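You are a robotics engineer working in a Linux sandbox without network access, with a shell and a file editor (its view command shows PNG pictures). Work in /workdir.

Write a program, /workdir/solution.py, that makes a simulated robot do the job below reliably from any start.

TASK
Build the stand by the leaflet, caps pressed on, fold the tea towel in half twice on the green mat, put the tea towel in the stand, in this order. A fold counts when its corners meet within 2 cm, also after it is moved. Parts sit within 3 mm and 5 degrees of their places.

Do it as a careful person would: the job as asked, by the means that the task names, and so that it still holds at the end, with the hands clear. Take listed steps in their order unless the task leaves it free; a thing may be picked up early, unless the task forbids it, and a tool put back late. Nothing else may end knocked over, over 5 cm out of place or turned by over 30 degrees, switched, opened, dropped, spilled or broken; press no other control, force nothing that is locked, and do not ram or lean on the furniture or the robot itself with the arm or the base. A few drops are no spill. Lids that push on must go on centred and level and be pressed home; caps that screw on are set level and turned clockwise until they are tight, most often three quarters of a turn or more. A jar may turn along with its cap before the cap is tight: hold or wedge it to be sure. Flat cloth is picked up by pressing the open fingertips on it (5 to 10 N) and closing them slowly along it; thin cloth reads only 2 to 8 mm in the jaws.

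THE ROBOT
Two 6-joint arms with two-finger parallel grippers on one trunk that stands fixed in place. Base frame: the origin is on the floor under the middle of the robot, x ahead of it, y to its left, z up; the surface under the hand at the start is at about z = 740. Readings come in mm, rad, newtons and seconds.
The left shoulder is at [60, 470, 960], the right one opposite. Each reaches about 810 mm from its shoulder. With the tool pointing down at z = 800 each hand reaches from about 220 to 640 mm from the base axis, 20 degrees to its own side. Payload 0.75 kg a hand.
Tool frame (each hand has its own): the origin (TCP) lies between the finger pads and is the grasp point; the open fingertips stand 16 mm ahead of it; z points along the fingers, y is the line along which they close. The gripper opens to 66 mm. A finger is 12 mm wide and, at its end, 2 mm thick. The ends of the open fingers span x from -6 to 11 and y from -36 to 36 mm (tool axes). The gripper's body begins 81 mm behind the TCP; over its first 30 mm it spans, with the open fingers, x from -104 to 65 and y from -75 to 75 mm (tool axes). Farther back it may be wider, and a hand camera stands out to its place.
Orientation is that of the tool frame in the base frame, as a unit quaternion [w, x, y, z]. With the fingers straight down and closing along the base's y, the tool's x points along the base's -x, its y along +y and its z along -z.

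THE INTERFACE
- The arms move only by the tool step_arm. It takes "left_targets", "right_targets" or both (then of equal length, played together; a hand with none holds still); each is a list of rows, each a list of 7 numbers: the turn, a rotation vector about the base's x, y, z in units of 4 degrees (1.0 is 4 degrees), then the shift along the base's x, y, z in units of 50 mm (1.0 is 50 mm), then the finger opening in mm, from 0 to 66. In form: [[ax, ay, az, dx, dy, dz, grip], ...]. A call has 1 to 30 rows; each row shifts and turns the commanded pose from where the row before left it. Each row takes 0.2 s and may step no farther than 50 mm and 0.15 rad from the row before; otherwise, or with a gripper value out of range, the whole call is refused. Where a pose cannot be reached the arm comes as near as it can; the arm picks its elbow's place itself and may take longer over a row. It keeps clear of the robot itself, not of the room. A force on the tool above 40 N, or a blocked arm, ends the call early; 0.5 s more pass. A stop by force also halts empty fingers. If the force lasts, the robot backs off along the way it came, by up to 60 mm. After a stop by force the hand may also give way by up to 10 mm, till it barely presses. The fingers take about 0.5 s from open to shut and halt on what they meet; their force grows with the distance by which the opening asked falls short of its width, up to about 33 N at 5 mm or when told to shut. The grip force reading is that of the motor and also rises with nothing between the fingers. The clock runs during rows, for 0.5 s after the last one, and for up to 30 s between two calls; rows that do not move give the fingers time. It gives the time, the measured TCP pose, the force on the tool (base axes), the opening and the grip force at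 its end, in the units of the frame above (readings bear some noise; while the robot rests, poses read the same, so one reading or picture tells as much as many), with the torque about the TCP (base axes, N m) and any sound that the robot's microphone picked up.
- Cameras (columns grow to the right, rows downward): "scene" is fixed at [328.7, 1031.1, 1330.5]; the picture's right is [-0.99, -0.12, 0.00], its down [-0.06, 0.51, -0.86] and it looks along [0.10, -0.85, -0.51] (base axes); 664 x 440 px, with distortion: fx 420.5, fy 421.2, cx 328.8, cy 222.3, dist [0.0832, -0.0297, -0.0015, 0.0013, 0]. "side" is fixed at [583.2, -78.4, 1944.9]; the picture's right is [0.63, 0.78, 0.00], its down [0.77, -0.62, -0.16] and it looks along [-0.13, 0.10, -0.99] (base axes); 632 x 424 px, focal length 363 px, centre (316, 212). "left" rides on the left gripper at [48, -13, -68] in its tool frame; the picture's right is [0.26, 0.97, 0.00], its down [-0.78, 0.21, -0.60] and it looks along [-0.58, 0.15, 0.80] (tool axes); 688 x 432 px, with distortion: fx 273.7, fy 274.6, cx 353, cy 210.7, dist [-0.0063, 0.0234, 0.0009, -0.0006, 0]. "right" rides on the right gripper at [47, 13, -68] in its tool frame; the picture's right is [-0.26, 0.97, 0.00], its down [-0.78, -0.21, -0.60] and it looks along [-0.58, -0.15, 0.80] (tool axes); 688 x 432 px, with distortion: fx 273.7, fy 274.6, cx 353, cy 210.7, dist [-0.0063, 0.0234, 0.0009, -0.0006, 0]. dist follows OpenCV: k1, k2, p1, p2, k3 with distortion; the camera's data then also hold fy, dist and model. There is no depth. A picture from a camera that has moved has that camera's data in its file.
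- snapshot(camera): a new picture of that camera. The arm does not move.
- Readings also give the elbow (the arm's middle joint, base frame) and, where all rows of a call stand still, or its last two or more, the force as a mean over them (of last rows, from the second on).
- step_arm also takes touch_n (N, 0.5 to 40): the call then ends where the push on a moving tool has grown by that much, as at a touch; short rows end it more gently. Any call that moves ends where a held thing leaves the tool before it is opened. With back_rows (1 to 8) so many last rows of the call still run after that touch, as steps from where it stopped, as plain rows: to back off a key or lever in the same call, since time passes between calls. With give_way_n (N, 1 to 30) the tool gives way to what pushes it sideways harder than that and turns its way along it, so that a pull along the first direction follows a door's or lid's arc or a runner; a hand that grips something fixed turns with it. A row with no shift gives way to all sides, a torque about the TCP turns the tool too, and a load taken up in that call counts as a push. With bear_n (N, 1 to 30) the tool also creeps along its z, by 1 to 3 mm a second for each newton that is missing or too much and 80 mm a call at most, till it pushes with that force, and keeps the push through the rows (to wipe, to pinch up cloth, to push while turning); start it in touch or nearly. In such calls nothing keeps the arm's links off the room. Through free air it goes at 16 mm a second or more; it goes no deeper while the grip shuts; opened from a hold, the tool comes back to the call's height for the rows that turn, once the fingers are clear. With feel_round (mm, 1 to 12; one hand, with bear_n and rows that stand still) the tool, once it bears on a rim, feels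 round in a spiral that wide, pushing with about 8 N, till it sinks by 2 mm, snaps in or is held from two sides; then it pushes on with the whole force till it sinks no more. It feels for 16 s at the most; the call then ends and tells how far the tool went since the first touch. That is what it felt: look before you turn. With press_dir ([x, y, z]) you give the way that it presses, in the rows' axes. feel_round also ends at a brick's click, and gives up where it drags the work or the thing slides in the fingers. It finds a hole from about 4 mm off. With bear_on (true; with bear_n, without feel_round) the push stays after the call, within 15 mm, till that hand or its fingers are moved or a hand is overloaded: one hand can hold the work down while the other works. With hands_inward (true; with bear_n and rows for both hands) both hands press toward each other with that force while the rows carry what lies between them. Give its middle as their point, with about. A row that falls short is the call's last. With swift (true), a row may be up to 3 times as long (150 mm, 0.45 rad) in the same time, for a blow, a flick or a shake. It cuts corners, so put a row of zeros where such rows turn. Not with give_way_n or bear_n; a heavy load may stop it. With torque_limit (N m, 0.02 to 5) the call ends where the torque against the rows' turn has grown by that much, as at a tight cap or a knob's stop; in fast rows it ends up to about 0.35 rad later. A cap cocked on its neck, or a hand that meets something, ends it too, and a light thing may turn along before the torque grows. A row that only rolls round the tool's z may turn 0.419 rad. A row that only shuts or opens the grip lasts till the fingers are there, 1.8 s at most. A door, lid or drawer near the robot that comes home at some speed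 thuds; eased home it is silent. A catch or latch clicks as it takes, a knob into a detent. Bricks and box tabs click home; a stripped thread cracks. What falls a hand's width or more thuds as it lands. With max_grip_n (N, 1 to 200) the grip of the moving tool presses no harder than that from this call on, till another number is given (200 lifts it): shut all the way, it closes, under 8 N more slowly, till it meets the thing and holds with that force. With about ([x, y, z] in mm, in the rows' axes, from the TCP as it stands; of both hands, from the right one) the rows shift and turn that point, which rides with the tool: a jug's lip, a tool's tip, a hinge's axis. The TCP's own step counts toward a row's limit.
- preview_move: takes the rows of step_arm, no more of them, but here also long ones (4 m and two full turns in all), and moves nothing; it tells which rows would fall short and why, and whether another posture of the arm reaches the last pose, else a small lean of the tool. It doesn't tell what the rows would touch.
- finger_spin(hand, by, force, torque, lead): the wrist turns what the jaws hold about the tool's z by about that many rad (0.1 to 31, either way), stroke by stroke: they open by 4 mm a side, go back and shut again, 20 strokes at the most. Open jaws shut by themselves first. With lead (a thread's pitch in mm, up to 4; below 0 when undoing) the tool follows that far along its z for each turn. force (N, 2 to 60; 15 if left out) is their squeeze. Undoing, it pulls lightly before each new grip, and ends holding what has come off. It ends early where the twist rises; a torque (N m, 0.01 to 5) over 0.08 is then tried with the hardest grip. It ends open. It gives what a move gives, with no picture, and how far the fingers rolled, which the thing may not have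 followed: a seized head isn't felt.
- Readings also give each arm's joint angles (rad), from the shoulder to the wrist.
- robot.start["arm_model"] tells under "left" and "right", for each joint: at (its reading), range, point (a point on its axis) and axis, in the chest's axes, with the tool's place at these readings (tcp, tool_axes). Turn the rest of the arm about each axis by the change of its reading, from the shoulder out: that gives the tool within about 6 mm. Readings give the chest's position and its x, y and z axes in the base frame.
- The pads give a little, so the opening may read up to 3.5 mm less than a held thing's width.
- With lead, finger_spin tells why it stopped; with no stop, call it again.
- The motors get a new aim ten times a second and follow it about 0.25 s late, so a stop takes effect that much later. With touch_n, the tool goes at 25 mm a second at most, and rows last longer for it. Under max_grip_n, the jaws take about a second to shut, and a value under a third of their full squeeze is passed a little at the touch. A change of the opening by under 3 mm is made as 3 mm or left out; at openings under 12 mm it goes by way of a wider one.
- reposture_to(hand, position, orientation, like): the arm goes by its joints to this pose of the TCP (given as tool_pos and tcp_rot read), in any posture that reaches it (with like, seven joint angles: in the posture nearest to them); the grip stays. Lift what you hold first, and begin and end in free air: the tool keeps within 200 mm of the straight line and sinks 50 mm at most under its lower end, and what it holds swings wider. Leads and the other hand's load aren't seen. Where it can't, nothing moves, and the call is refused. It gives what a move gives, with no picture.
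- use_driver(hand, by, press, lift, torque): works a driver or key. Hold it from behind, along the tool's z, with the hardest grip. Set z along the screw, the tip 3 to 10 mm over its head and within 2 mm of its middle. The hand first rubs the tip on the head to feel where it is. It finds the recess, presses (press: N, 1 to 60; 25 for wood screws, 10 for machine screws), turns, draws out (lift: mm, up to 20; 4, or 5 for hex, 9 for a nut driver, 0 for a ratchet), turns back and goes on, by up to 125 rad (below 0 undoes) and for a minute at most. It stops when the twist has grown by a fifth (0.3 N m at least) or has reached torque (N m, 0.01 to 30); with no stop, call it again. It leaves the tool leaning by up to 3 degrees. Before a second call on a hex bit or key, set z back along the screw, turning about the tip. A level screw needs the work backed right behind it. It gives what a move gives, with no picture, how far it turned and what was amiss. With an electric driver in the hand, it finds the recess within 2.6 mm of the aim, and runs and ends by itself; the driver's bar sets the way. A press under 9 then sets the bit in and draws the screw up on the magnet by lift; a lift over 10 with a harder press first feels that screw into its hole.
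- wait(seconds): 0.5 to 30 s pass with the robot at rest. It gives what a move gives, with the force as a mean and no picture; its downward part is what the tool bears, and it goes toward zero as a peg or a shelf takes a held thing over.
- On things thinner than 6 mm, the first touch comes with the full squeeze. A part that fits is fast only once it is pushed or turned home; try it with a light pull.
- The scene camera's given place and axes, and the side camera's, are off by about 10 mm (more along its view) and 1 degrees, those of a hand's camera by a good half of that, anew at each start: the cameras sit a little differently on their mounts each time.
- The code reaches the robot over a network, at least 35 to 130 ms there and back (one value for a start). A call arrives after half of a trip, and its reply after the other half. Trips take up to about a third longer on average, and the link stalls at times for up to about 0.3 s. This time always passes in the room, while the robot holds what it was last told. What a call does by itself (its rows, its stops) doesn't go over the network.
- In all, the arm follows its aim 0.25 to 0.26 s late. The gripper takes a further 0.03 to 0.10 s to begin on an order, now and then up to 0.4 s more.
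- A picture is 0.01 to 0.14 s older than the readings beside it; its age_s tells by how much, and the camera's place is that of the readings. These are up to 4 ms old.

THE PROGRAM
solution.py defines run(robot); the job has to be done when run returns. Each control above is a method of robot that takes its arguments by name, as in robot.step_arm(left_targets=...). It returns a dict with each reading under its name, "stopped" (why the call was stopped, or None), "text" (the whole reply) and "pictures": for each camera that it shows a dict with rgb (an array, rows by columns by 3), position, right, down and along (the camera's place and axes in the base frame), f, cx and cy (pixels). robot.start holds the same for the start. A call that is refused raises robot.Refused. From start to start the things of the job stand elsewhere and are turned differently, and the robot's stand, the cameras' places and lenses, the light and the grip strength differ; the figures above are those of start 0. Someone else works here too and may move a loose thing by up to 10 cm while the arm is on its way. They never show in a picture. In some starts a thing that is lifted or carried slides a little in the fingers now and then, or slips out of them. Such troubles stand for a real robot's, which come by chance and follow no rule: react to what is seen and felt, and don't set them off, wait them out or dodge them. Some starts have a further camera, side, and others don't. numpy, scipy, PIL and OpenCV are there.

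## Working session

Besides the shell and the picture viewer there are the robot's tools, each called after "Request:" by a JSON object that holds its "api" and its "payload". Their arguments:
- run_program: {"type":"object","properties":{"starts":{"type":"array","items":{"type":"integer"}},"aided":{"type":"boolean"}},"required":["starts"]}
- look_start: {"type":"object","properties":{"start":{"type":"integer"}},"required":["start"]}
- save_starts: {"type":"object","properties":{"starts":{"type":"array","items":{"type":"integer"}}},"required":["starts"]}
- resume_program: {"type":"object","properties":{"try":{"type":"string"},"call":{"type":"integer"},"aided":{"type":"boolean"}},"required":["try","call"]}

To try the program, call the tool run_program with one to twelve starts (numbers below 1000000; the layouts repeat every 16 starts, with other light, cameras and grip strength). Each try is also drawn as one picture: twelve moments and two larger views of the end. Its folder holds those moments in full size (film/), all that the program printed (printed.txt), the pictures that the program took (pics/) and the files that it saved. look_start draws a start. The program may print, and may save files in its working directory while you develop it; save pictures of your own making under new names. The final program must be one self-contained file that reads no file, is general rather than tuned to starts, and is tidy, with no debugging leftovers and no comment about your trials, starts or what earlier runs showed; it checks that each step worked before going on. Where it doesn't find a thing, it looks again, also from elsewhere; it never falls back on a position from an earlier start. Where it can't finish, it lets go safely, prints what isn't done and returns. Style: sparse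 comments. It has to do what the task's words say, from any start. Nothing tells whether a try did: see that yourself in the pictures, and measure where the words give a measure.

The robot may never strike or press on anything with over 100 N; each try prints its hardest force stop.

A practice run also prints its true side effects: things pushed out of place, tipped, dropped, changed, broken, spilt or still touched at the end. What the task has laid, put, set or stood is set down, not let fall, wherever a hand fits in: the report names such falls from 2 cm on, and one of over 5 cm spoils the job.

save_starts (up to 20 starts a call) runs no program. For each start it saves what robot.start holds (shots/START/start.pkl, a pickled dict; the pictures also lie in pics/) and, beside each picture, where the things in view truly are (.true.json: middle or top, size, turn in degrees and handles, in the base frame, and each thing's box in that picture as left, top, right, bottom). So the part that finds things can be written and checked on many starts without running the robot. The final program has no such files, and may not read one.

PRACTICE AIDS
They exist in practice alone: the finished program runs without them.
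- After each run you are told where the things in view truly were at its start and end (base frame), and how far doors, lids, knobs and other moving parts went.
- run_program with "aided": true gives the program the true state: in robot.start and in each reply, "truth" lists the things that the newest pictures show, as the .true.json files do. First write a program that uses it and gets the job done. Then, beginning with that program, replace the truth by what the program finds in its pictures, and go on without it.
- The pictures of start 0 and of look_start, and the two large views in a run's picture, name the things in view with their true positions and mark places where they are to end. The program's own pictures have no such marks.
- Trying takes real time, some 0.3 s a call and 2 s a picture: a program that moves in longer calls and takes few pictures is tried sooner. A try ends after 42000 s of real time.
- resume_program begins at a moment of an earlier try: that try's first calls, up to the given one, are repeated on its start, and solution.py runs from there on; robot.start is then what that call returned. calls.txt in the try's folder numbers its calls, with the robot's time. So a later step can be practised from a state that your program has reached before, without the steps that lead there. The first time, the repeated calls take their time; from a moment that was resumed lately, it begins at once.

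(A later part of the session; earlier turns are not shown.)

```bash
cd /workdir && cat src/e_find.py && cat dev/lib.py dev/t23.py dev/t25.py
```

```text
# ---------------------------------------------------------------- the parts and how they are found

SLAT_WIDTH, SLAT_HEIGHT, HOLE, HOLE_INSET = 18.0, 11.0, 4.85, 10.0
BASE, TRAY = TABLE + 12.0, TABLE + 9.0
DOWEL_X, DOWEL_Y, DOWEL, RED_TOP, WOOD_TOP = 130.0, 100.0, 3.95, 55.0, 67.0
CAP_HEIGHT, SIGN_TOP, SLATS_TOP = 19.0, 53.0, 44.0
MAT, TOWEL, STRIP, FOLDED = np.array([[170.0, 240.0], [140.0, 200.0], [70.0, 200.0], [70.0, 100.0]])
HALF_TURN = frame(axes=rz(np.pi))


class Bar:
    """A kind of slat. Its frame lies in the middle of its underside, with x along it."""

    def __init__(self, name, colour, length, sign=()):
        self.name, self.colour, self.length = name, colour, length
        self.span = length - 2 * HOLE_INSET
        self.block = np.array([[-length / 2, -SLAT_WIDTH / 2, 0], [length / 2, SLAT_WIDTH / 2, SLAT_HEIGHT]])
        self.holes = np.array([[side * self.span / 2, 0, SLAT_HEIGHT] for side in (-1, 1)])
        self.shape = Shape([self.block, *sign], rings=[(*hole, HOLE) for hole in self.holes])


LONG, SHORT = Bar('long slat', WOOD, 280.0), Bar('short slat', TEAL, 220.0)
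BOARD = Bar('price board', DARK, 220.0, [[[-80, -3.8, SLAT_HEIGHT], [80, 3.8, SIGN_TOP]]])


def discs(*profile):
    return np.concatenate([ring(0, 0, z, radius, np.arange(28) * np.pi / 14)[0] for z, radius in profile])


# The cap's frame lies in its middle, with z toward its head; the stub's lies in the top of a red dowel.
CAP = [discs((-9.5, 11), (4, 11)), discs((4, 11), (6.5, 12), (8.5, 11.3), (9.5, 9.3))]
STUB = [discs((SLATS_TOP - RED_TOP, DOWEL), (-1, DOWEL), (0, DOWEL - 0.8))]


def stand_shape(screens=()):
    """The stand's frame lies in the middle of the base's top, with x toward the wooden dowels."""
    rods = [(x, y, 0, WOOD_TOP if x > 0 else RED_TOP, DOWEL) for x in (-DOWEL_X, DOWEL_X) for y in (-DOWEL_Y, DOWEL_Y)]
    return Shape([[[-143, -113, -12], [143, 113, 0]]], rods, screens=screens)


def share_of(colour, points, shots):
    """Which share of the points has that colour, going by the pictures that see them."""
    seen = np.array([shot.colour_at(points) for shot in shots])
    return (seen == colour).sum(0).sum(-1) / np.maximum((seen > 0).sum(0).sum(-1), 1)


def best_rectangle(chart, merits, half_x, half_y, band, step):
    """The level pose (height zero) of the rectangle with the most merit just inside it and the least just outside.

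    Also gives the share of its outline that the merits bear out.
    """
    reach = int((np.hypot(half_x, half_y) + band) / chart.cell)
    x, y = np.meshgrid(*[np.arange(-reach, reach + 1) * chart.cell] * 2)
    peaks = []
    for turn in rad(np.arange(-90, 90, step)):
        c, s = np.cos(turn), np.sin(turn)
        out = np.maximum(np.abs(c * x + s * y) - half_x, np.abs(c * y - s * x) - half_y)
        mask = (-np.clip(2 * out / chart.cell, -1, 1) * (np.abs(out) < band)).astype(np.float32)
        merit = cv2.filter2D(merits.astype(np.float32), -1, mask, borderType=cv2.BORDER_CONSTANT) / np.abs(mask).sum()
        peaks.append((merit.max(), turn, chart.place(np.unravel_index(merit.argmax(), merit.shape)[::-1])))
    share, turn, spot = max(peaks, key=lambda peak: peak[0])
    return frame(at_height(spot, 0), rz(turn)), share


def find_holes(shot, chart, z):
    """Dark spots in wood or teal: (colour, place)."""
    holes, turns = [], np.arange(8) * np.pi / 4
    green = lookup(shot.smooth[..., 1] * shot.clear, chart.pixels(shot, z))
    around = np.sort([np.roll(green, (6.8 / chart.cell * toward(turn)[:2]).round().astype(int), (1, 0))
                      for turn in turns], axis=0)
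    depth = cv2.GaussianBlur(green, (0, 0), 2.2 / chart.cell) / (around[1:4].mean(0) + 1)
    lowest = (depth == cv2.erode(depth, np.ones((11, 11)))) & (depth < 0.9) & (around[0] > 0)
    for spot in chart.place(np.argwhere(lowest)[:, ::-1]):
        rim = shot.colour_at(ring(*spot, z, 7.0, turns)[0])
        if shot.colour_at([[*spot, z]])[0] not in (UNSEEN, RED):
            holes += [(colour, at_height(spot, z)) for colour in (WOOD, TEAL) if (rim == colour).sum() >= 5]
    return holes


def slat_guesses(shot, bar, holes):
    """Poses in which the bar might lie, going by two of the holes, or by one and the edges that run from it."""
    eye, line = shot.camera[:3, 3], np.linspace(12, bar.span - 40, 30)[:, None]
    for first, second in itertools.combinations(holes, 2):
        scale = bar.span / norm(second - first)
        middle = eye + scale * ((first + second) / 2 - eye) - SLAT_HEIGHT * UP
        if -8 < middle[2] - TABLE < 35 and share_of(bar.colour, first + line * unit(second - first), [shot]) > 0.6:
            yield frame(middle, rz(bearing(second - first)))
    axes = np.array([rz(turn) for turn in rad(np.arange(0, 360, 0.5))])
    for spot in holes:
        lanes = [spot + line * axes[:, None, :, 0] + side * axes[:, None, :, 1] for side in (-13, -5, 5, 13)]
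        shades = [lookup(shot.smooth * shot.clear[..., None], shot.project(lane)) for lane in lanes]
        seen = np.min(shades, axis=(0, 3)) > 0
        steps = [np.minimum(norm(a - b, axis=2) / (norm(a + b, axis=2) + 1), 0.08) for a, b in (shades[:2], shades[2:])]
        filled = np.minimum(share_of(bar.colour, lanes[1], [shot]), share_of(bar.colour, lanes[2], [shot]))
        best = (filled + (seen * sum(steps)).sum(1) / (seen.sum(1) + 3)).argmax()
        for level in (TABLE, TRAY) if filled[best] > 0.7 else ():
            hole = eye + (spot - eye) * (level + SLAT_HEIGHT - eye[2]) / (spot[2] - eye[2])
            yield frame(hole + bar.span / 2 * axes[best, :, 0] - SLAT_HEIGHT * UP, axes[best])


def find_slats(shots, low, high):
    """The slats that lie flat in a region: (bar, pose, merit), best first. One end may be covered."""
    chart, found = Chart(low, high, 1.0), []
    every = {shot: find_holes(shot, chart, TRAY + 7) for shot in shots}
    marks = {shot: shot.project([spot for _, spot in holes]) for shot, holes in every.items() if holes}
    for shot, holes in every.items():
        for bar in (LONG, SHORT):
            spine, spread = np.linspace(*bar.holes, 30), np.array([2, 2, 2, 0.1, 0.5, 1])
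            for guess in slat_guesses(shot, bar, [spot for colour, spot in holes if colour == bar.colour]):
                pose, support = fit(bar.shape, guess, [shot], spread)
                if support > 0.5 and len(shots) > 1:
                    pose, support = fit(bar.shape, pose, shots, spread)
                colours = np.array([other.colour_at(apply(pose, spine)) for other in shots])
                if support > 0.5 and (colours == bar.colour).any(0).sum() > 10:
                    matched = sum(any(norm(pixels - other.project(hole), axis=1).min() < 4 for other, pixels in marks.items())
                                  for hole in apply(pose, bar.holes))
                    found.append((bar, pose, support * np.sqrt(np.mean(colours.any(0))) * (0.6 + 0.2 * matched)))
    slats = []
    for bar, pose, merit in sorted(found, key=lambda slat: -slat[2]):
        if not any(lies_along(bar, pose, other, 14 if merit > 0.7 else 24) for _, other, _ in slats):
            slats.append((bar, pose, merit))
    return slats


def lies_along(bar, pose, other, within):
    ends = apply(inverse(other) @ pose, bar.holes)
    return abs(ends[:, 1].mean()) < within and abs(ends[:, 0].mean()) < bar.span / 2 and np.ptp(ends[:, 1]) < 50


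def find_board(shot, near):
    """The price board standing within reach of a pose, and its merit. Its lettering faces its own y."""
    grey = shot.smooth.max(2)
    dark = (grey < 0.42 * np.percentile(grey[shot.clear > 0], 90)) & (shot.colours == DARK)
    merits = (2.0 * cv2.morphologyEx(dark.astype(np.uint8), cv2.MORPH_CLOSE, np.ones((9, 9))) - 1) * shot.clear
    chart = Chart(near[:2, 3] - 250, near[:2, 3] + 250, 2.0)
    level = raised(best_rectangle(chart, lookup(merits, chart.pixels(shot, near[2, 3] + 15)), 108, 14, 14, 1.0)[0], near[2, 3])
    options = []
    for across in range(-15, 16, 3):
        pose = search(BOARD.shape, level @ frame([0, across, 0]), [shot], np.array([6, 1.5, 0, 0, 0, 1.5]), 1500)
        options.append(fit(BOARD.shape, pose, [shot], np.array([2, 2, 2, 0.1, 0.3, 1])))
    pose, support = max(options, key=lambda option: (merits * shot.cover(BOARD.shape.corners, option[0])).sum())
    side = np.sign(apply(inverse(pose), shot.camera[:3, 3])[1])
    face = apply(pose, [[x, 3.8 * side, z] for x in range(-70, 70, 2) for z in range(22, 44, 2)])
    shades = lookup(grey, shot.project(face))
    lettered = np.mean(shades > 1.6 * np.percentile(shades, 25)) > 0.06
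    say('   board', pose[:3, 3], support, float(np.mean(shades > 1.6 * np.percentile(shades, 25))))  #dev
    filled = merits[shot.cover(BOARD.shape.corners, pose) > 0].mean()
    return pose if lettered == (side > 0) else pose @ HALF_TURN, support * (filled > 0.6)


def squared(held):
    """The pose in the hand that the pads give a bar: midway between them and parallel to them."""
    along, across = unit(held[:3, 0] * [1, 0, 1]), np.sign(held[1, 1]) * np.array([0, 1, 0])
    return frame(held[:3, 3] * [1, 0, 1], np.c_[along, across, np.cross(along, across)])


def pivoted(held, angle):
    pads = np.array([1.0, 0.0, 11.0])
    return frame(pads, ry(angle)) @ shifted(held, -pads)


def pivot_in_hand(shot, bar, held):
    """How far a held bar has turned between the pads, going by its far hole or the edges of its sign."""
    if bar is BOARD:
        pose, _ = fit(bar.shape, shot.tool @ held, [shot], np.array([0.01, 0.1, 0.01, 0.01, 5, 0.01]))
        say('      pivot', float(deg(turn_of(inverse(shot.tool) @ pose @ inverse(held))[1])), _)  #dev
        return turn_of(inverse(shot.tool) @ pose @ inverse(held))[1]
    angles = rad(np.arange(-10, 10, 0.04))
    line = [[-np.sign(held[0, 0]) * (bar.span / 2 + x), y, SLAT_HEIGHT] for x in range(-9, 10) for y in (-1.5, 0, 1.5)]
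    pixels = shot.project([apply(shot.tool @ pivoted(held, angle), line) for angle in angles])
    shades = lookup(shot.smooth[..., 1], pixels).reshape(len(angles), -1, 3).mean(2) + 5
    depth = shades[:, 5:14].mean(1) / np.minimum(shades[:, :4].mean(1), shades[:, 15:].mean(1))
    say('      pivot', float(deg(angles[depth.argmin()])), float(depth.min()))  #dev
    return angles[depth.argmin()]


def find_stand(shots, low, high):
    """The stand's rough pose, and whether its red dowels are where that puts them."""
    chart = Chart(low, high, 3.0)
    colours = chart.colours(shots, BASE)
    pale = np.select([colours == PALE, (colours == WOOD) | (colours == GREEN) | (colours == RED)], [1, -1], 0)
    pose, shape = raised(best_rectangle(chart, pale, 143, 113, 20, 2.0)[0], BASE), stand_shape()
    pose = search(shape, pose, shots, np.array([6, 6, 0, 0, 0, 2]))
    pose, _ = fit(shape, pose, shots, np.array([3, 3, 2, 0.2, 0.2, 1]))
    shafts = [[-DOWEL_X, y, z] for y in (-DOWEL_Y, DOWEL_Y) for z in range(10, 54, 3)]
    pose = max((pose, pose @ HALF_TURN), key=lambda option: share_of(RED, apply(option, shafts), shots))
    return pose, share_of(RED, apply(pose, shafts), shots)


def solid_red(red, scale):
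    """The parts of a red mask, at scale pixels to the mm, that are as broad as a cap; printed lines are not."""
    _, labels, stats, _ = cv2.connectedComponentsWithStats((~red).astype(np.uint8), connectivity=4)
    filled = (red | (stats[labels, cv2.CC_STAT_AREA] < 80 * scale ** 2)).astype(np.uint8)
    size = int(8 * scale) * 2 + 1
    core = cv2.morphologyEx(filled, cv2.MORPH_OPEN, cv2.getStructuringElement(cv2.MORPH_ELLIPSE, (size, size)))
    return filled & cv2.dilate(core, np.ones((int(scale) * 2 + 1,) * 2))


def find_caps(shots, low, high):
    """Rough places of the red blobs of a cap's size."""
    level, chart, caps = TRAY + 8, Chart(low, high, 1.0), []
    for shot in shots:
        colours = lookup(shot.colours, chart.pixels(shot, level), cv2.INTER_NEAREST)
        _, _, stats, middles = cv2.connectedComponentsWithStats(solid_red(colours == RED, 1.0))
        for area, spot in zip(stats[1:, cv2.CC_STAT_AREA], chart.place(middles[1:])):
            if area < 1400:
                caps.append((norm(spot - shot.camera[:2, 3]), at_height(spot, level)))
    kept = []
    for _, spot in sorted(caps, key=lambda cap: cap[0]):
        if all(norm(spot - other) > 22 for other in kept):
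            kept.append(spot)
    return kept


def red_near(shot, centre, reach):
    return (shot.colours == RED) & (shot.cover([discs((-reach, reach), (reach, reach))], frame(centre)) > 0)


def match(solids, pose, shots, blobs, steps):
    """Moves pose along x, y, z and about z until its outlines best cover the blobs; returns it and the overlap."""
    def overlap(pose):
        masks = [shot.cover(solids, pose) & shot.clear for shot in shots]
        both = sum(cv2.countNonZero(mask & blob) for mask, blob in zip(masks, blobs))
        return both / max(sum(map(cv2.countNonZero, masks + blobs)) - both, 1)

    blobs, best = [blob.astype(np.uint8) for blob in blobs], -1.0
    moves = [move for move in np.r_[np.diag(steps), -np.diag(steps)] if move.any()]
    for share in (1, 0.5, 0.25, 0.1, 0.05):
        for _ in range(12):
            options = [frame(pose[:3, 3] + share * move[:3], rz(rad(share * move[3])) @ pose[:3, :3]) for move in moves]
            score, option = max(((overlap(option), option) for option in [pose] + options), key=lambda pair: pair[0])
            if score <= best:
                break
            best, pose = score, option
    return pose, best


def cap_pose(shots, spot):
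    """The pose of the cap at spot, upright, on its side or on its head, and how well it fits."""
    blobs = [solid_red(red_near(shot, spot, 26), shot.lens[0, 0] / norm(spot - shot.camera[:3, 3])) for shot in shots]
    pose, overlap = match(CAP, frame(spot), shots, blobs, [3, 3, 3, 0])
    options = [match(CAP, frame(pose[:3, 3], axes), shots, blobs, [1, 1, 1, turn])
               for axes, turn in [(rx(np.pi), 0)] + [(rz(rad(turn)) @ ry(rad(86)), 15) for turn in range(0, 360, 60)]]
    other = max(options, key=lambda option: option[1])
    say('   cap', pose[:3, 3], overlap, np.array([option[1] for option in options]))  #dev
    return other if other[1] > overlap + 0.015 else (pose, overlap)


def find_mat(shots):
    chart = Chart((200, -520), (780, 460), 4.0)
    colours = chart.colours(shots, TABLE)
    return raised(best_rectangle(chart, 1.0 * (colours == GREEN) - (colours == WOOD), *MAT, 20, 2.0)[0], CLOTH)


class ClothView:
    """Tells cloth from what it lies on in some pictures. Poses of cloth are level."""

    def __init__(self, shots, mat):
        self.shots, self.mat = shots, mat

    def merits(self, chart):
        colours = chart.colours(self.shots, CLOTH)
        local = apply(inverse(self.mat), np.stack([chart.x, chart.y, 0 * chart.x], -1))
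        on_mat = (np.abs(local[..., :2]) < MAT - 6).all(-1)
        cloth = np.isin(colours, (PALE, RED)) | on_mat & np.isin(colours, (WOOD, DARK))
        return np.select([cloth, colours == UNSEEN], [1, 0], -1).astype(np.float32)

    def whole(self, half):
        """The rectangle of cloth with these half sizes, x pointing away from the robot, and how well it fits."""
        chart = Chart((150, -480), (780, 460), 3.0)
        pose, share = best_rectangle(chart, self.merits(chart), *half, 24, 2.0)
        return raised(pose, CLOTH), share

    def corner(self, guess, side, legs, reach, turns=12):
        """The corner near guess, where the edge that x points out of meets the one on the given side, and how clear it is.

        legs are the lengths of the two edges to go by.
        """
        size = max(legs) + 1.5 * reach + 10
        chart, peaks = Chart(guess[:2, 3] - size, guess[:2, 3] + size, 1.0), []
        merits = self.merits(chart)
        x, y = np.meshgrid(*[np.arange(-leg - reach - 6, reach + 7) for leg in legs[::-1]], indexing='ij')
        spots, near = np.stack([x + 0.5, side * (y + 0.5), 0 * x], -1), np.maximum(np.abs(x), np.abs(y)) <= reach
        for turn in rad(np.arange(-turns, turns + 1, 1.5)):
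            pose = guess @ frame(axes=rz(turn))
            seen = lookup(merits, chart.cells(apply(pose, spots - [0.5, side * 0.5, 0])), cv2.INTER_NEAREST)
            shares = []
            for axis, leg in enumerate(legs):
                steps = np.mean([(np.roll(seen, k, axis) > 0) & (np.roll(seen, -1 - k, axis) < 0) for k in range(5)], axis=0)
                total = np.cumsum(steps, 1 - axis)
                shares.append((total - np.roll(total, leg, 1 - axis)) / leg)
            merit = np.sqrt(np.maximum(shares[0] * shares[1], 0)) * near
            peaks.append((merit.max(), pose @ frame(spots.reshape(-1, 3)[merit.argmax()])))
        share, pose = max(peaks, key=lambda peak: peak[0])
        return pose, share
import sys,glob,types,pickle,numpy as np,cv2
sol=types.ModuleType('sol'); sys.modules['sol']=sol
exec(compile(''.join(open(f).read() for f in sorted(glob.glob('/workdir/src/*.py'))),'/workdir/dev/_all.py','exec'),sol.__dict__)
open('/workdir/dev/_all.py','w').write(''.join(open(f).read() for f in sorted(glob.glob('/workdir/src/*.py'))))
from sol import *
np.set_printoptions(precision=2,suppress=True,linewidth=200)
def start(s): return pickle.load(open(f'/workdir/shots/{s%16}/start.pkl','rb'))
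def rundir(r): return glob.glob(f'/workdir/runs/{r}')[0] if '/' not in r else r
def records(r,kind=None):
    out=[]
    with open(rundir(r)+'/log.pkl','rb') as f:
        while True:
            try: e=pickle.load(f)
            except Exception: break
            if kind is None or e[0]==kind: out.append(e)
    return out
_S0=None
_T={}
def tints(r):
    if r not in _T:
        S=shots(r,'cal',False); _T[r]={}
        for h in ('left','right'):
            Q=[s for s in S if s.arm.name==h]
            if Q:
                for s in Q: s.arm=Q[0].arm
                balance(Q[0].arm,Q,np.array([430,0,741.])); _T[r][h]=Q[0].arm.tint
    return _T[r]
PAL=np.array([[0,0,0],[70,70,70],[255,0,0],[0,200,220],[0,130,0],[220,160,60],[255,255,255]],np.uint8)
def shots(r,tag=None,tint=True):
    global _S0
    _S0=_S0 or start(0); out=[]
    E=records(r,'shot'); last={e[3]:e[5] for e in E}
    for _,n,t,h,pic,err,mount,op,truth in E:
        if not err.any(): err=last[h]
        if tag is not None and not t.startswith(tag): continue
        a=Arm(h,_S0); a.errors=err; a.mount=mount; a.opening=op
        a.tint=tints(r).get(h,a.tint) if tint else a.tint
        s=Shot(pic,a); s.tag=t; s.n=n; s.truth=truth; out.append(s)
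    return out
def grid(ims,fn='/workdir/view/a.png',cols=2,scale=1,labels=None):
    ims=[np.ascontiguousarray(i if i.ndim==3 else np.dstack([i]*3)) for i in ims]
    if scale!=1: ims=[cv2.resize(i,None,fx=scale,fy=scale,interpolation=cv2.INTER_AREA if scale<1 else cv2.INTER_CUBIC) for i in ims]
    H=max(i.shape[0] for i in ims);W=max(i.shape[1] for i in ims)
    out=np.zeros((H*((len(ims)+cols-1)//cols),W*min(cols,len(ims)),3),np.uint8)
    for k,i in enumerate(ims):
        y,x=k//cols*H,k%cols*W; out[y:y+i.shape[0],x:x+i.shape[1]]=i
        if labels: cv2.putText(out,str(labels[k]),(x+3,y+14),0,0.5,(255,255,0),1)
    cv2.imwrite(fn,out[:,:,::-1])
def dots(im,uv,c=(0,255,0),r=1):
    for u in np.reshape(uv,(-1,2)):
        if np.abs(u).max()<3000: cv2.circle(im,(int(round(u[0]*16)),int(round(u[1]*16))),int(r*16),c,-1,cv2.LINE_AA,4)
def truth_things(s):
    import json
    seen={}
    for f in glob.glob(f'/workdir/shots/{s%16}/pics/*.true.json'):
        for t in json.load(open(f))['things']: seen[(t['name'],tuple(t.get('centre',t.get('top'))))]=t
    return list(seen.values())
def overlay(s,things):
    im=s.rgb.copy()
    for t in things:
        if 'centre' not in t or 'yaw' not in t: continue
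        T=frame(t['centre'],rz(rad(t['yaw'])))
        if 'slat' in t['name'] and 'board' not in t['name']:
            L=t['size'][0]/2; dots(im,s.project(apply(T,[[a*L,b*9,5.5] for a in(-1,1) for b in (-1,1)]+[[L-10,0,5.5],[10-L,0,5.5]])),(255,0,255))
        if t['name']=='stand':
            dots(im,s.project(apply(T,[[a*113,b*143,-27.5] for a in(-1,1) for b in (-1,1)]+[[a*100,b*130,z] for a in(-1,1) for b in (-1,1) for z in (-27.5,39.5)])),(0,0,255))
        if t['name']=='dowel cap': dots(im,s.project(apply(T,[[0,0,9.5]])),(0,255,0))
    return im
def peeks(r,cam='scene',box=None): 
    E=[e for e in records(r,'peek') if e[2]==cam]
    return [e[3] if box is None else e[3][box[1]:box[3],box[0]:box[2]] for e in E],[e[1] for e in E]
def draw_fit(im,shape,pose,s):
    c,m,p=edge_profiles(shape,pose,s,4)
    if not len(c): return im
    o,w=edge_offsets(c,0.8); good=(np.abs(o)<1)&(w>0.4); k=im.shape[1]/s.rgb.shape[1]
    uv=(s.project(apply(pose,p))+0.5)*k-0.5
    dots(im,uv[good],(0,255,0),0.8); dots(im,uv[~good],(255,0,255),0.8); return im
def xyy(p): return np.r_[p[:3,3],deg(bearing(p[:3,0]))]
from lib import *
r=sys.argv[1]
P,L=peeks(r); 
k=float(sys.argv[2]) if len(sys.argv)>2 else 1
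grid([p[60:340,60:520] for p in P],cols=3,labels=L,scale=k)
from lib import *
tags=sys.argv[1].split(','); ims=[];lab=[]
for r in sys.argv[2:]:
    for t in tags:
        S=[s for s in shots(r) if s.tag==t]
        E=[e for e in records(r,'peek') if e[1]==t]
        if S:
            s=S[-1]; c=s.on_plane([[353,90]],741)[0]; ch=Chart(c[:2]-[110,150],c[:2]+[110,150],0.8)
            ims.append(np.ascontiguousarray(lookup(s.rgb,ch.pixels(s,743)).transpose(1,0,2)[::-1,::-1]))
        elif E:
            im=E[-1][3]; g=im.astype(int); m=(g[...,1]>1.3*g[...,0])&(g[...,1]>1.15*g[...,2])&(g[...,1]>40); y,x=np.median(np.argwhere(m),0).astype(int)
            ims.append(cv2.resize(im[max(y-80,0):y+58,max(x-110,0):x+78],None,fx=2,fy=2,interpolation=cv2.INTER_CUBIC))
        else: ims.append(np.zeros((10,10,3),np.uint8))
        lab.append(r[4:]+' '+t)
grid(ims,cols=len(tags) if len(tags)>1 else 4,labels=lab)
```

```bash
cd /workdir && cat > dev/e29.py <<'EOF'
SOURCES = {12: '044_start12', 5: '044_start5', 9: '045_start9', 2: '045_start2', 7: '045_start7'}
def source():
    import os
    return SOURCES[int(os.path.basename(os.getcwd()).split('start')[1].split('_')[0])]
def run(robot):
    try:
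        job = resumed_cloth(Folder, robot, source())
        edge = [e for e in log_of(source()) if e[0] == 'edge'][-1][1]
        peek(job, 'start')
        end = job.fold_across(edge)
        say('FOLD2 done', job.calls); keep('end', end)
        job.stow(end)
    except Exception:
        say(traceback.format_exc())
EOF
python3 dev/build.py dev/devtools.py dev/e29.py && for r in 044_start12 044_start5 045_start9 045_start2 045_start7; do grep -h "FOLD1\|laid1" runs/$r/log.txt; tail -1 runs/$r/calls.txt; done
```

```text
PEEK 138 laid1 [[446,184,743],[456,-215,741],[460,-214,742],[451,179,743]] gaps [5,-5,0] [4,1,1]
FOLD1 done 144
144 225.3 s step_arm
PEEK 137 laid1 [[483,133,741],[460,-267,741],[450,-271,742],[477,122,743]] gaps [-6,-11,2] [-10,-4,1]
FOLD1 done 143
143 225.0 s step_arm
PEEK 144 laid1 [[483,217,741],[465,-183,741],[467,-184,743],[479,209,743]] gaps [-4,-8,2] [2,-1,2]
FOLD1 done 150
150 225.2 s step_arm
PEEK 135 laid1 [[462,169,741],[455,-232,741],[459,-232,743],[459,162,743]] gaps [-3,-7,2] [4,0,2]
FOLD1 done 141
141 224.0 s step_arm
PEEK 138 laid1 [[420,143,741],[419,-257,741],[423,-263,743],[424,131,743]] gaps [4,-12,2] [4,-6,2]
FOLD1 done 144
144 221.4 s step_arm
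```

Request:
{"api": "resume_program", "payload": {"try": "044_start12", "call": 144, "aided": true}}

```text
start 12: the program ran to its end; ended at 327 s after 61 calls; force stops 0; side effects: none; picture: runs/046_start12/film.png
truly, at the start (base frame, mm): stand middle [481.0, -457.0, 779.0], turned -79.0 degrees; long slat middle [315.0, 302.0, 745.0], turned 96.0 degrees; long slat middle [391.0, 348.0, 754.0], turned -82.0 degrees; long slat middle [434.0, 354.0, 754.0], turned -82.0 degrees; long slat middle [476.0, 360.0, 754.0], turned -82.0 degrees; short slat middle [513.0, 406.0, 754.0], turned -82.0 degrees; short slat middle [555.0, 412.0, 754.0], turned -82.0 degrees; short slat middle [597.0, 418.0, 754.0], turned -82.0 degrees; short slat middle [680.0, 393.0, 751.0], turned -69.0 degrees; price board middle [481.0, -457.0, 778.0], turned -79.0 degrees; dowel cap middle [575.0, 238.0, 758.0], turned -51.0 degrees; dowel cap middle [651.0, 239.0, 758.0], turned 46.0 degrees; tea towel middle [481.0, -37.0, 741.0], its own corners [[408.0, 201.0, 757.0], [288.0, -178.0, 741.0], [550.0, -270.0, 741.0], [668.0, 111.0, 741.0]], 100% lying open; green mat top [485.0, -70.0, 740.0], turned -90.0 degrees; stand top [481.0, -457.0, 752.0], turned -79.0 degrees; slat board middle [497.0, 363.0, 744.0], turned -82.0 degrees
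truly, at the end (base frame, mm): stand middle [481.0, -457.0, 779.0], turned -79.0 degrees; long slat middle [315.0, 302.0, 745.0], turned 96.0 degrees; long slat middle [387.0, 424.0, 754.0], turned -81.0 degrees; long slat middle [434.0, 354.0, 754.0], turned -82.0 degrees; long slat middle [476.0, 360.0, 754.0], turned -82.0 degrees; short slat middle [513.0, 406.0, 754.0], turned -82.0 degrees; short slat middle [555.0, 412.0, 754.0], turned -82.0 degrees; short slat middle [597.0, 418.0, 754.0], turned -82.0 degrees; short slat middle [680.0, 393.0, 751.0], turned -69.0 degrees; price board middle [514.0, -644.0, 766.0], turned -169.0 degrees; dowel cap middle [575.0, 238.0, 758.0], turned -51.0 degrees; dowel cap middle [651.0, 239.0, 758.0], turned 46.0 degrees; tea towel middle [495.0, -431.0, 759.0], its own corners [[448.0, -528.0, 776.0], [420.0, -502.0, 753.0], [425.0, -510.0, 761.0], [428.0, -521.0, 765.0]], 27% lying open; green mat top [485.0, -70.0, 740.0], turned -90.0 degrees; stand top [481.0, -457.0, 752.0], turned -79.0 degrees; slat board middle [497.0, 363.0, 744.0], turned -82.0 degrees
```

Request:
{"api": "resume_program", "payload": {"try": "045_start9", "call": 150, "aided": true}}

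```text
start 9: the program ran to its end; ended at 323 s after 61 calls; force stops 0; side effects: none; picture: runs/047_start9/film.png
truly, at the start (base frame, mm): stand middle [501.0, -383.0, 779.0], turned -77.0 degrees; long slat middle [338.0, 394.0, 754.0], turned -93.0 degrees; long slat middle [381.0, 392.0, 754.0], turned -93.0 degrees; long slat middle [423.0, 390.0, 754.0], turned -93.0 degrees; long slat middle [466.0, 388.0, 754.0], turned -93.0 degrees; short slat middle [511.0, 426.0, 754.0], turned -93.0 degrees; short slat middle [754.0, 363.0, 745.0], turned 103.0 degrees; short slat middle [596.0, 421.0, 754.0], turned -93.0 degrees; short slat middle [639.0, 419.0, 754.0], turned -93.0 degrees; price board middle [501.0, -383.0, 778.0], turned -77.0 degrees; dowel cap middle [548.0, 357.0, 758.0], turned 177.0 degrees; dowel cap middle [642.0, 241.0, 758.0], turned -170.0 degrees; tea towel middle [525.0, -4.0, 741.0], its own corners [[364.0, 190.0, 741.0], [401.0, -208.0, 741.0], [677.0, -194.0, 741.0], [640.0, 206.0, 741.0]], 100% lying open; green mat top [485.0, -20.0, 740.0], turned -90.0 degrees; stand top [501.0, -383.0, 752.0], turned -77.0 degrees; slat board middle [488.0, 387.0, 744.0], turned -93.0 degrees
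truly, at the end (base frame, mm): stand middle [501.0, -383.0, 779.0], turned -77.0 degrees; long slat middle [338.0, 394.0, 754.0], turned -93.0 degrees; long slat middle [381.0, 392.0, 754.0], turned -93.0 degrees; long slat middle [423.0, 390.0, 754.0], turned -93.0 degrees; long slat middle [466.0, 388.0, 754.0], turned -93.0 degrees; short slat middle [511.0, 426.0, 754.0], turned -93.0 degrees; short slat middle [754.0, 363.0, 745.0], turned 103.0 degrees; short slat middle [596.0, 421.0, 754.0], turned -93.0 degrees; short slat middle [639.0, 419.0, 754.0], turned -93.0 degrees; price board middle [543.0, -570.0, 766.0], turned -168.0 degrees; dowel cap middle [548.0, 357.0, 758.0], turned 177.0 degrees; dowel cap middle [642.0, 241.0, 758.0], turned -170.0 degrees; tea towel middle [505.0, -358.0, 761.0], its own corners [[463.0, -458.0, 753.0], [445.0, -422.0, 753.0], [445.0, -437.0, 753.0], [460.0, -451.0, 753.0]], 25% lying open; green mat top [485.0, -20.0, 740.0], turned -90.0 degrees; stand top [501.0, -383.0, 752.0], turned -77.0 degrees; slat board middle [488.0, 387.0, 744.0], turned -93.0 degrees
```

```bash
cd /workdir && ls runs | tail -3 && for r in 046_start12 047_start9; do grep -v "shot\|settle" runs/$r/log.txt; echo; done
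```

```text
045_start9
046_start12
047_start9
PEEK 4 start [[446,184,743],[456,-215,741],[460,-214,742],[451,179,743]] gaps [5,-5,0] [4,1,1]
END left [450.26 179.22 741.  ] 99.56 0.77
PEEK 8 end [[446,184,743],[456,-215,741],[460,-214,742],[451,179,743]] gaps [5,-5,0] [4,1,1]
   on end [-20.38   1.26   0.99]
SCOOP left 0.0 6.5 [-4.1  6.3 13.9] [-47.88  -6.3    1.3 ]
PEEK 14 scooped [[447,165,747],[456,-214,741],[460,-213,742],[445,166,760]] gaps [-2,1,13] [4,1,1]
END right [458.64 -46.59 741.  ] -87.94 0.82
PEEK 20 end [[446,121,866],[455,-42,741],[460,-41,742],[444,124,869]] gaps [-2,3,3] [5,1,1]
   pinned [-49.39   7.48   3.99] [-2.2  3.9  5.6] [-0.28 -8.08]
PEEK 26 laid [[458,26,751],[451,-44,741],[456,-43,742],[456,30,755]] gaps [-2,4,4] [5,1,1] second [7,70,10] [0,73,13] worst 75
PEEK 29 opened [[457,13,773],[452,-41,741],[457,-41,742],[455,-31,772]] gaps [-2,-44,-1] [5,0,1] second [5,54,32] [-2,10,30] worst 63
PEEK 32 fold2 [[465,-25,760],[452,-41,741],[457,-41,742],[459,-43,747]] gaps [-6,-18,-13] [5,0,1] second [13,16,19] [2,-2,5] worst 28
FOLD2 done 32
END right [467.97 -43.5  741.  ] -86.44 0.65
PEEK 35 end [[465,-25,760],[452,-41,741],[457,-41,742],[459,-43,747]] gaps [-6,-18,-13] [5,0,1] second [13,16,19] [2,-2,5] worst 28
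   on end [-26.74   7.09   0.84]
SCOOP right 10.0 6.7 [-3.8 -8.   7.8] [-54.94  14.86   2.23]
PEEK 45 scooped [[468,35,777],[450,-1,742],[455,-3,752],[465,14,776]] gaps [-3,-21,-1] [5,-2,10] second [18,36,35] [10,17,24] worst 53
PEEK 48 hung [[453,134,1015],[439,110,973],[443,105,980],[451,111,1008]] gaps [-2,-23,-7] [4,-5,7] second [14,24,42] [8,6,28] worst 50
PEEK 52 above [[606,-492,988],[560,-475,970],[561,-479,973],[582,-493,998]] gaps [-24,-1,10] [1,-4,3] second [46,-17,18] [21,-14,25] worst 52
PEEK 54 down [[477,-518,784],[437,-500,757],[440,-506,761],[455,-516,787]] gaps [-22,2,3] [3,-6,4] second [40,-18,27] [15,-10,26] worst 52
PEEK 59 stowed [[448,-528,776],[420,-502,753],[425,-510,761],[428,-521,765]] gaps [-20,7,-11] [5,-8,8] second [28,-26,23] [3,-11,4] worst 45
STOWED [[-34.0, -59.0, 23.0], [-57.0, -28.0, 0.0], [-53.0, -37.0, 8.0], [-52.0, -48.0, 12.0]]

PEEK 4 start [[483,217,741],[465,-183,741],[467,-184,743],[479,209,743]] gaps [-4,-8,2] [2,-1,2]
END left [479.23 211.69 741.  ] 90.95 0.84
PEEK 8 end [[483,217,741],[465,-183,741],[467,-184,743],[479,209,743]] gaps [-4,-8,2] [2,-1,2]
   on end [-20.8   -0.74   0.78]
SCOOP left 0.0 6.3 [-3.6  7.3 13. ] [-43.23  -7.05   1.21]
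PEEK 16 scooped [[471,211,741],[465,-176,741],[468,-177,743],[472,202,746]] gaps [1,-9,5] [3,-1,2]
END right [469.72 -56.04 741.  ] -92.05 0.74
PEEK 22 end [[468,128,853],[468,-51,741],[471,-52,743],[467,125,864]] gaps [-1,-3,11] [3,-1,2]
   pinned [-48.52   6.5    5.43] [-4.6  5.2  7.2] [-0.07 -8.26]
PEEK 27 laid [[471,27,749],[467,-50,741],[471,-51,743],[469,21,755]] gaps [-2,-6,6] [4,-1,2] second [4,77,8] [-2,72,12] worst 78
PEEK 30 opened [[479,-44,754],[470,-49,741],[473,-51,743],[474,-45,747]] gaps [-5,-1,-7] [3,-2,2] second [9,5,13] [1,6,4] worst 17
PEEK 33 fold2 [[479,-44,753],[470,-49,741],[473,-51,743],[474,-45,747]] gaps [-5,-1,-6] [3,-2,2] second [9,5,12] [1,6,4] worst 16
FOLD2 done 33
END right [480.23 -55.91 741.  ] -92.05 0.8
PEEK 36 end [[479,-44,753],[470,-49,741],[473,-51,743],[474,-45,747]] gaps [-5,-1,-6] [3,-2,2] second [9,5,12] [1,6,4] worst 16
   on end [-26.58   7.9    4.88]
SCOOP right 15.0 8.4 [-3.7 -8.7  9.4] [-58.84  14.24   6.19]
PEEK 45 scooped [[486,7,780],[453,-19,746],[448,-26,748],[479,-6,776]] gaps [-7,-13,-4] [-5,-7,2] second [33,26,34] [31,20,28] worst 60
PEEK 48 hung [[486,103,1002],[451,103,959],[447,93,960],[484,96,987]] gaps [-2,-7,-15] [-4,-10,1] second [35,0,43] [37,3,27] worst 58
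PEEK 52 above [[608,-423,986],[574,-384,968],[574,-373,984],[595,-419,986]] gaps [-13,4,0] [0,11,16] second [34,-39,18] [21,-46,2] worst 60
PEEK 54 down [[476,-451,782],[459,-414,762],[455,-406,769],[466,-442,777]] gaps [-10,9,-5] [-4,8,7] second [17,-37,20] [11,-36,8] worst 51
PEEK 59 stowed [[463,-458,753],[445,-422,753],[445,-437,753],[460,-451,753]] gaps [-3,7,0] [0,-15,0] second [18,-36,0] [15,-14,0] worst 40
STOWED [[-41.0, -61.0, 0.0], [-51.0, -22.0, 0.0], [-54.0, -37.0, 0.0], [-43.0, -54.0, 0.0]]
```

```bash
cd /workdir/dev && python3 t25.py scooped,laid,opened,fold2 046_start12 047_start9 && cp ../view/a.png ../view/b.png && python3 - <<'EOF'
from lib import *
ims=[];lab=[]
for r in ('046_start12','047_start9'):
    P,L=peeks(r)
    for p,l in list(zip(P,L))[-7:]:
        if l in('scooped','hung','down','stowed'): ims.append(cv2.resize(p[40:260,230:480],None,fx=1.5,fy=1.5,interpolation=cv2.INTER_CUBIC)); lab.append(l)
grid(ims,cols=4,labels=lab)
EOF
```

```text
(no output)
```

View /workdir/view/b.png

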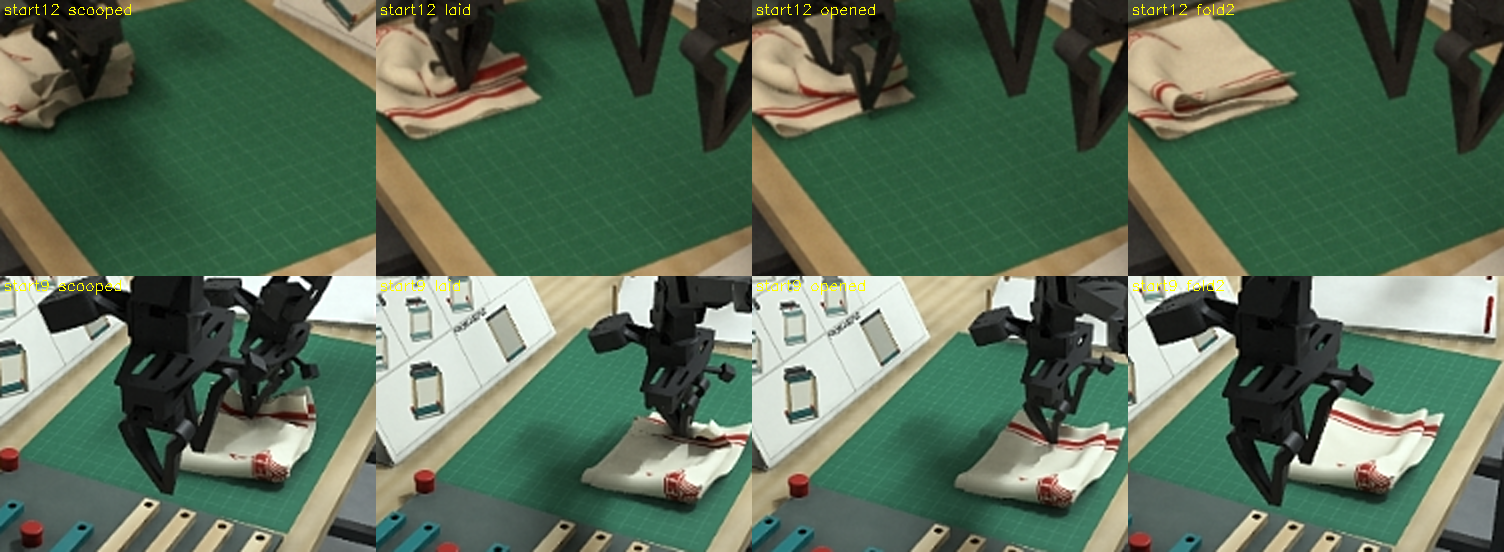

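View /workdir/view/a.png

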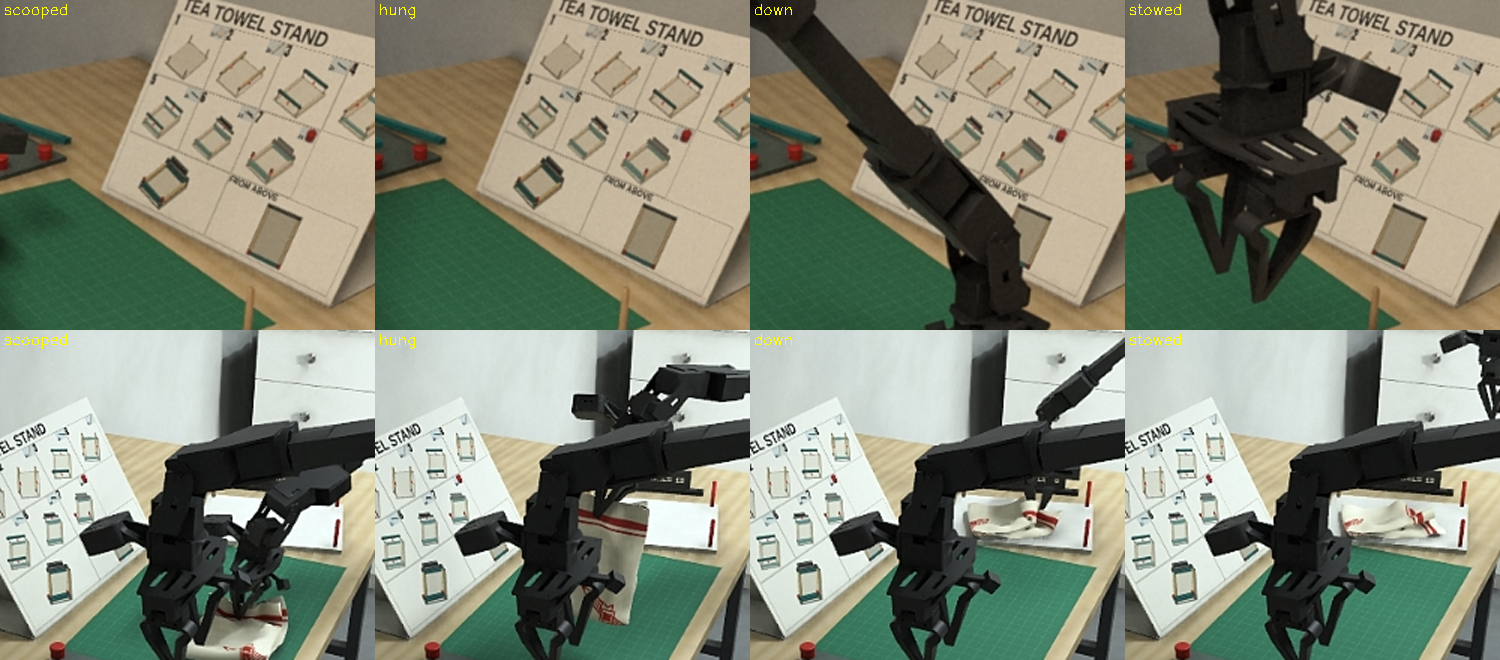

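```bash
cd /workdir; cat dev/e16.py; ls runs | grep -E "^0(19|20|21|22)"; for r in runs/019* runs/020* runs/021*; do echo $r; grep -v "shot\|settle" $r/log.txt | cut -c1-210 | head -24; done
```

```text
def run(robot):
    V = run_number() % 3
    try:
        rig = resumed(robot, 0, '006_start0')
        arm = rig.right
        rig.resync(rig.left, rest_pose(rig.left)); rig.resync(arm, tool_pose([260, -520, 1000], 0))
        rig.move(rig.left, tool_pose([150, 700, 1000], 1.0))
        c = peek(rig, 'fold2', ('scene',))
        X, Y = np.eye(3)[:2]
        edge, inward, heading, w, L, pitch = [([331, -42, 741], X, np.pi / 2, 58, 140, 0), ([398, 58, 741], -Y, 0.1, 58, 200, rad(15)), ([400, -143, 741], Y, 0, 66, 200, 0)][V]
        say('V', V)
        g = scoop(rig, arm, np.array(edge, float), heading, inward, w, 6, 4, 7, pitch)
        hem = w - 12; L -= hem
        def P(p, h, hd=heading): return lean_pose(arm, at_height(p, CLOTH + h), hd)
        rig.move(arm, P(g, 20), P(g + inward * L * 0.4, L * 0.7), P(g + inward * L * 0.6, L + 50), speed=80); say(arm.opening); peek(rig, 'up', ('scene',)); rig.shoot(arm, 'scoop')
        turn = [-np.pi / 2, 0, 0][V]; hd = heading + turn; d = rz(turn) @ inward
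        centre = np.array([430, -60, 0.]); far = centre + d * (L + hem) / 2
        rig.move(arm, P(far + 15 * d, L + 50, hd), speed=80); rig.send({arm: [arm.aim] * 4}); peek(rig, 'hang', ('scene',))
        rig.move(arm, P(far, L + 10, hd), P(far - d * L * 0.5, L * 0.6, hd), P(far - d * L * 0.85, L * 0.25, hd), P(far - d * L, 10, hd), speed=60); peek(rig, 'laid', ('scene',))
        rig.follow({arm: [P(far - d * (L + w / 2), 10, hd)]}, speed=25, grips={arm: w}); rig.shoot(arm, 'scoop')
        rig.move(arm, raised(arm.goal, 60), speed=60)
        rig.move(arm, lean_pose(arm, at_height(centre, 930) + [-20, 0, 0], 0, rad(10))); rig.shoot(arm, 'scoop')
        rig.move(arm, rest_pose(arm))
        c = peek(rig, 'end', ('scene',))
    except Exception:
        say(traceback.format_exc())
019_start32
020_start32
021_start32
022_start0
runs/019_start32
PEEK 5 fold2 [[474.0, -142.0, 745.0], [466.0, -128.0, 741.0], [466.0, -128.0, 743.0], [467.0, -145.0, 741.0]] 775.0 0.26
V 1
SCOOP 9.6 [ -9.7 -16.3  15.4] [3.3 8.3 5.5] [-2.33  7.63  6.57]
9.0
PEEK 17 up [[447.0, -85.0, 778.0], [411.0, -50.0, 755.0], [399.0, -103.0, 747.0], [409.0, -120.0, 741.0]] 968.0 0.11
PEEK 21 hang [[468.0, -189.0, 778.0], [438.0, -158.0, 755.0], [387.0, -117.0, 741.0], [413.0, -187.0, 741.0]] 968.0 0.13
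PEEK 23 laid [[463.0, -171.0, 744.0], [423.0, -156.0, 741.0], [391.0, -118.0, 741.0], [417.0, -172.0, 741.0]] 790.0 0.24
PEEK 30 end [[464.0, -169.0, 744.0], [423.0, -156.0, 741.0], [394.0, -119.0, 741.0], [417.0, -172.0, 741.0]] 789.0 0.25
runs/020_start32
PEEK 5 fold2 [[474.0, -142.0, 745.0], [466.0, -128.0, 741.0], [466.0, -128.0, 743.0], [467.0, -145.0, 741.0]] 775.0 0.26
V 2
SCOOP 10.5 [-7.3 -6.2 14.1] [-2.3 -6.1 10.1] [ 7.95 -3.34  6.32]
6.2
PEEK 14 up [[450.0, -51.0, 955.0], [438.0, -34.0, 924.0], [458.0, -34.0, 931.0], [448.0, -48.0, 941.0]] 984.0 0.08
PEEK 18 hang [[467.0, -3.0, 942.0], [461.0, 23.0, 912.0], [478.0, 19.0, 924.0], [467.0, 4.0, 928.0]] 975.0 0.09
PEEK 20 laid [[484.0, -149.0, 777.0], [475.0, -127.0, 741.0], [487.0, -130.0, 747.0], [478.0, -147.0, 759.0]] 803.0 0.22
PEEK 27 end [[499.0, -165.0, 742.0], [495.0, -136.0, 741.0], [499.0, -143.0, 741.0], [500.0, -159.0, 741.0]] 770.0 0.26
runs/021_start32
PEEK 5 fold2 [[474.0, -142.0, 745.0], [466.0, -128.0, 741.0], [466.0, -128.0, 743.0], [467.0, -145.0, 741.0]] 775.0 0.26
V 0
SCOOP 3.4 [-4.4 -6.1 13.2] [-5.1 -3.6  9.2] [-5.25  7.04  6.15]
3.1
PEEK 14 up [[423.0, -98.0, 770.0], [427.0, -73.0, 761.0], [425.0, -79.0, 763.0], [409.0, -93.0, 773.0]] 920.0 0.11
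PEEK 18 hang [[367.0, -131.0, 772.0], [386.0, -143.0, 763.0], [381.0, -142.0, 763.0], [368.0, -121.0, 775.0]] 921.0 0.1
PEEK 20 laid [[341.0, -97.0, 749.0], [390.0, -111.0, 741.0], [373.0, -122.0, 741.0], [360.0, -99.0, 743.0]] 791.0 0.2
PEEK 27 end [[343.0, -106.0, 746.0], [388.0, -109.0, 741.0], [370.0, -120.0, 741.0], [360.0, -101.0, 741.0]] 782.0 0.23
```

View /workdir/start0/pics/000_side.png

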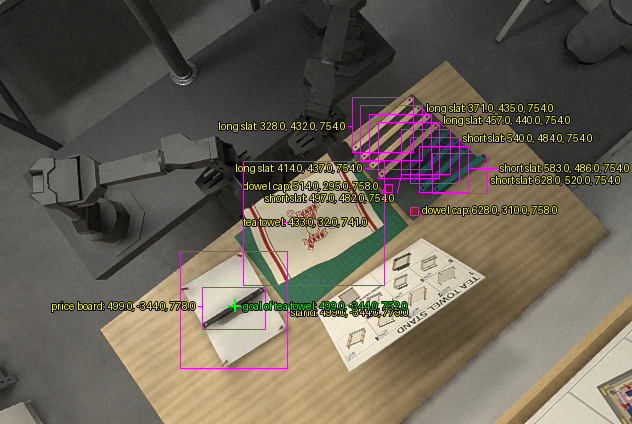

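```bash
cd /workdir && python3 - <<'EOF'
import re
s=open('src/h_towel.py').read()
s=s.replace("P = dict(aside=12, ahead=18, roll=15, scoop2=54, hem2=50, roll2=8, scoop3=66, open3=45, x3=-92)  #dev",
"P = dict(aside=12, ahead=18, roll=15, scoop2=54, hem2=50, roll2=8, across2=66, scoop3=66, open3=45, x3=-92, across3=66)  #dev")
s=s.replace("""        grip = self.scoop(arm, left, P['scoop2'], 2)
""","""        watch(self, self.right, left[:3, 3], 1.2, 300, 50)  #dev
        grip = self.scoop(arm, left @ frame([0, P['across2'] - HALF_WIDTH, 0]), P['scoop2'], 2)
        self.rest(self.right)  #dev
""")
s=s.replace("""        right = self.measure_end(self.right, right, 1.2, 30)
        self.rest(self.right)
""","""        right = self.measure_end(self.right, right, 1.2, 30)
        self.rest(self.right)
        watch(self, self.right, apply(right, [-40, 0, 20]), 1.2, 290, 52)  #dev
""")
s=s.replace("""        self.move(arm, *path((0.9, 60, P['roll2']), (1, 22, P['roll2']), (1, 12, P['roll2'])), speed=60)
""","""        peek(self, 'over')  #dev
        self.move(arm, *path((0.9, 60, P['roll2']), (1, 22, P['roll2']), (1, 12, P['roll2'])), speed=60)
""")
s=s.replace("""        grip = self.scoop(arm, end, P['scoop3'], 4)
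""","""        self.watcher = None  #dev
        grip = self.scoop(arm, end @ frame([0, HALF_WIDTH - P['across3'], 0]), P['scoop3'], 4)
""")
s=s.replace("apply(self.stand, [P['x3'] + hem + x, 0, height])","apply(self.stand, [P['x3'] + hem + x, P['across3'] - HALF_WIDTH, height])")
open('src/h_towel.py','w').write(s)
s=open('dev/devtools.py').read()
s=s.replace("""def peek(rig, tag, cams=('scene',)):
""","""def watch(rig, arm, target, heading, distance, tilt):
    rig.travel(arm, view_pose(arm, target, heading, distance, 10, tilt), opening=66)
    rig.watcher = arm.name

def peek(rig, tag, cams=('scene',)):
    cams = ([rig.watcher] if getattr(rig, 'watcher', None) else []) + list(cams)
""")
open('dev/devtools.py','w').write(s)
EOF
cat > dev/e29.py <<'EOF'
SOURCES = {12: '044_start12', 5: '044_start5', 9: '045_start9', 2: '045_start2', 7: '045_start7'}
VARIANTS = {48: dict(across2=36, scoop2=48, hem2=44), 49: dict(across2=20, scoop2=48, hem2=44), 50: dict(across2=36, scoop2=36, hem2=32)}
def source():
    import os
    return SOURCES[int(os.path.basename(os.getcwd()).split('start')[1].split('_')[0])]
def run(robot):
    try:
        P.update(VARIANTS.get(run_number(), {})); say(P)
        job = resumed_cloth(Folder, robot, source())
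        edge = [e for e in log_of(source()) if e[0] == 'edge'][-1][1]
        peek(job, 'start')
        end = job.fold_across(edge)
        say('FOLD2 done', job.calls); keep('end', end)
    except Exception:
        say(traceback.format_exc())
EOF
cat > dev/t28.py <<'EOF'
from lib import *
tags=sys.argv[1].split(','); ims=[];lab=[]
for r in sys.argv[2:]:
    E=records(r,'peek')
    for t in tags:
        Q=[e for e in E if e[1]==t and e[2]!='scene']
        if Q: ims.append(cv2.resize(Q[-1][3][0:190,230:480],None,fx=1.5,fy=1.5,interpolation=cv2.INTER_CUBIC))
        else: ims.append(np.zeros((10,10,3),np.uint8))
        lab.append(r+' '+t)
grid(ims,cols=len(tags),labels=lab)
EOF
cat > dev/lg.sh <<'EOF'
#!/bin/bash
pat=$1; shift
for r in "$@"; do for d in /workdir/runs/${r}*; do echo "== $(basename $d)"; grep -E "$pat|Error|Trouble|STOP" $d/log.txt | cut -c1-200; done; done
EOF
chmod +x dev/lg.sh; python3 dev/build.py dev/devtools.py dev/e29.py
```

```text
(no output)
```

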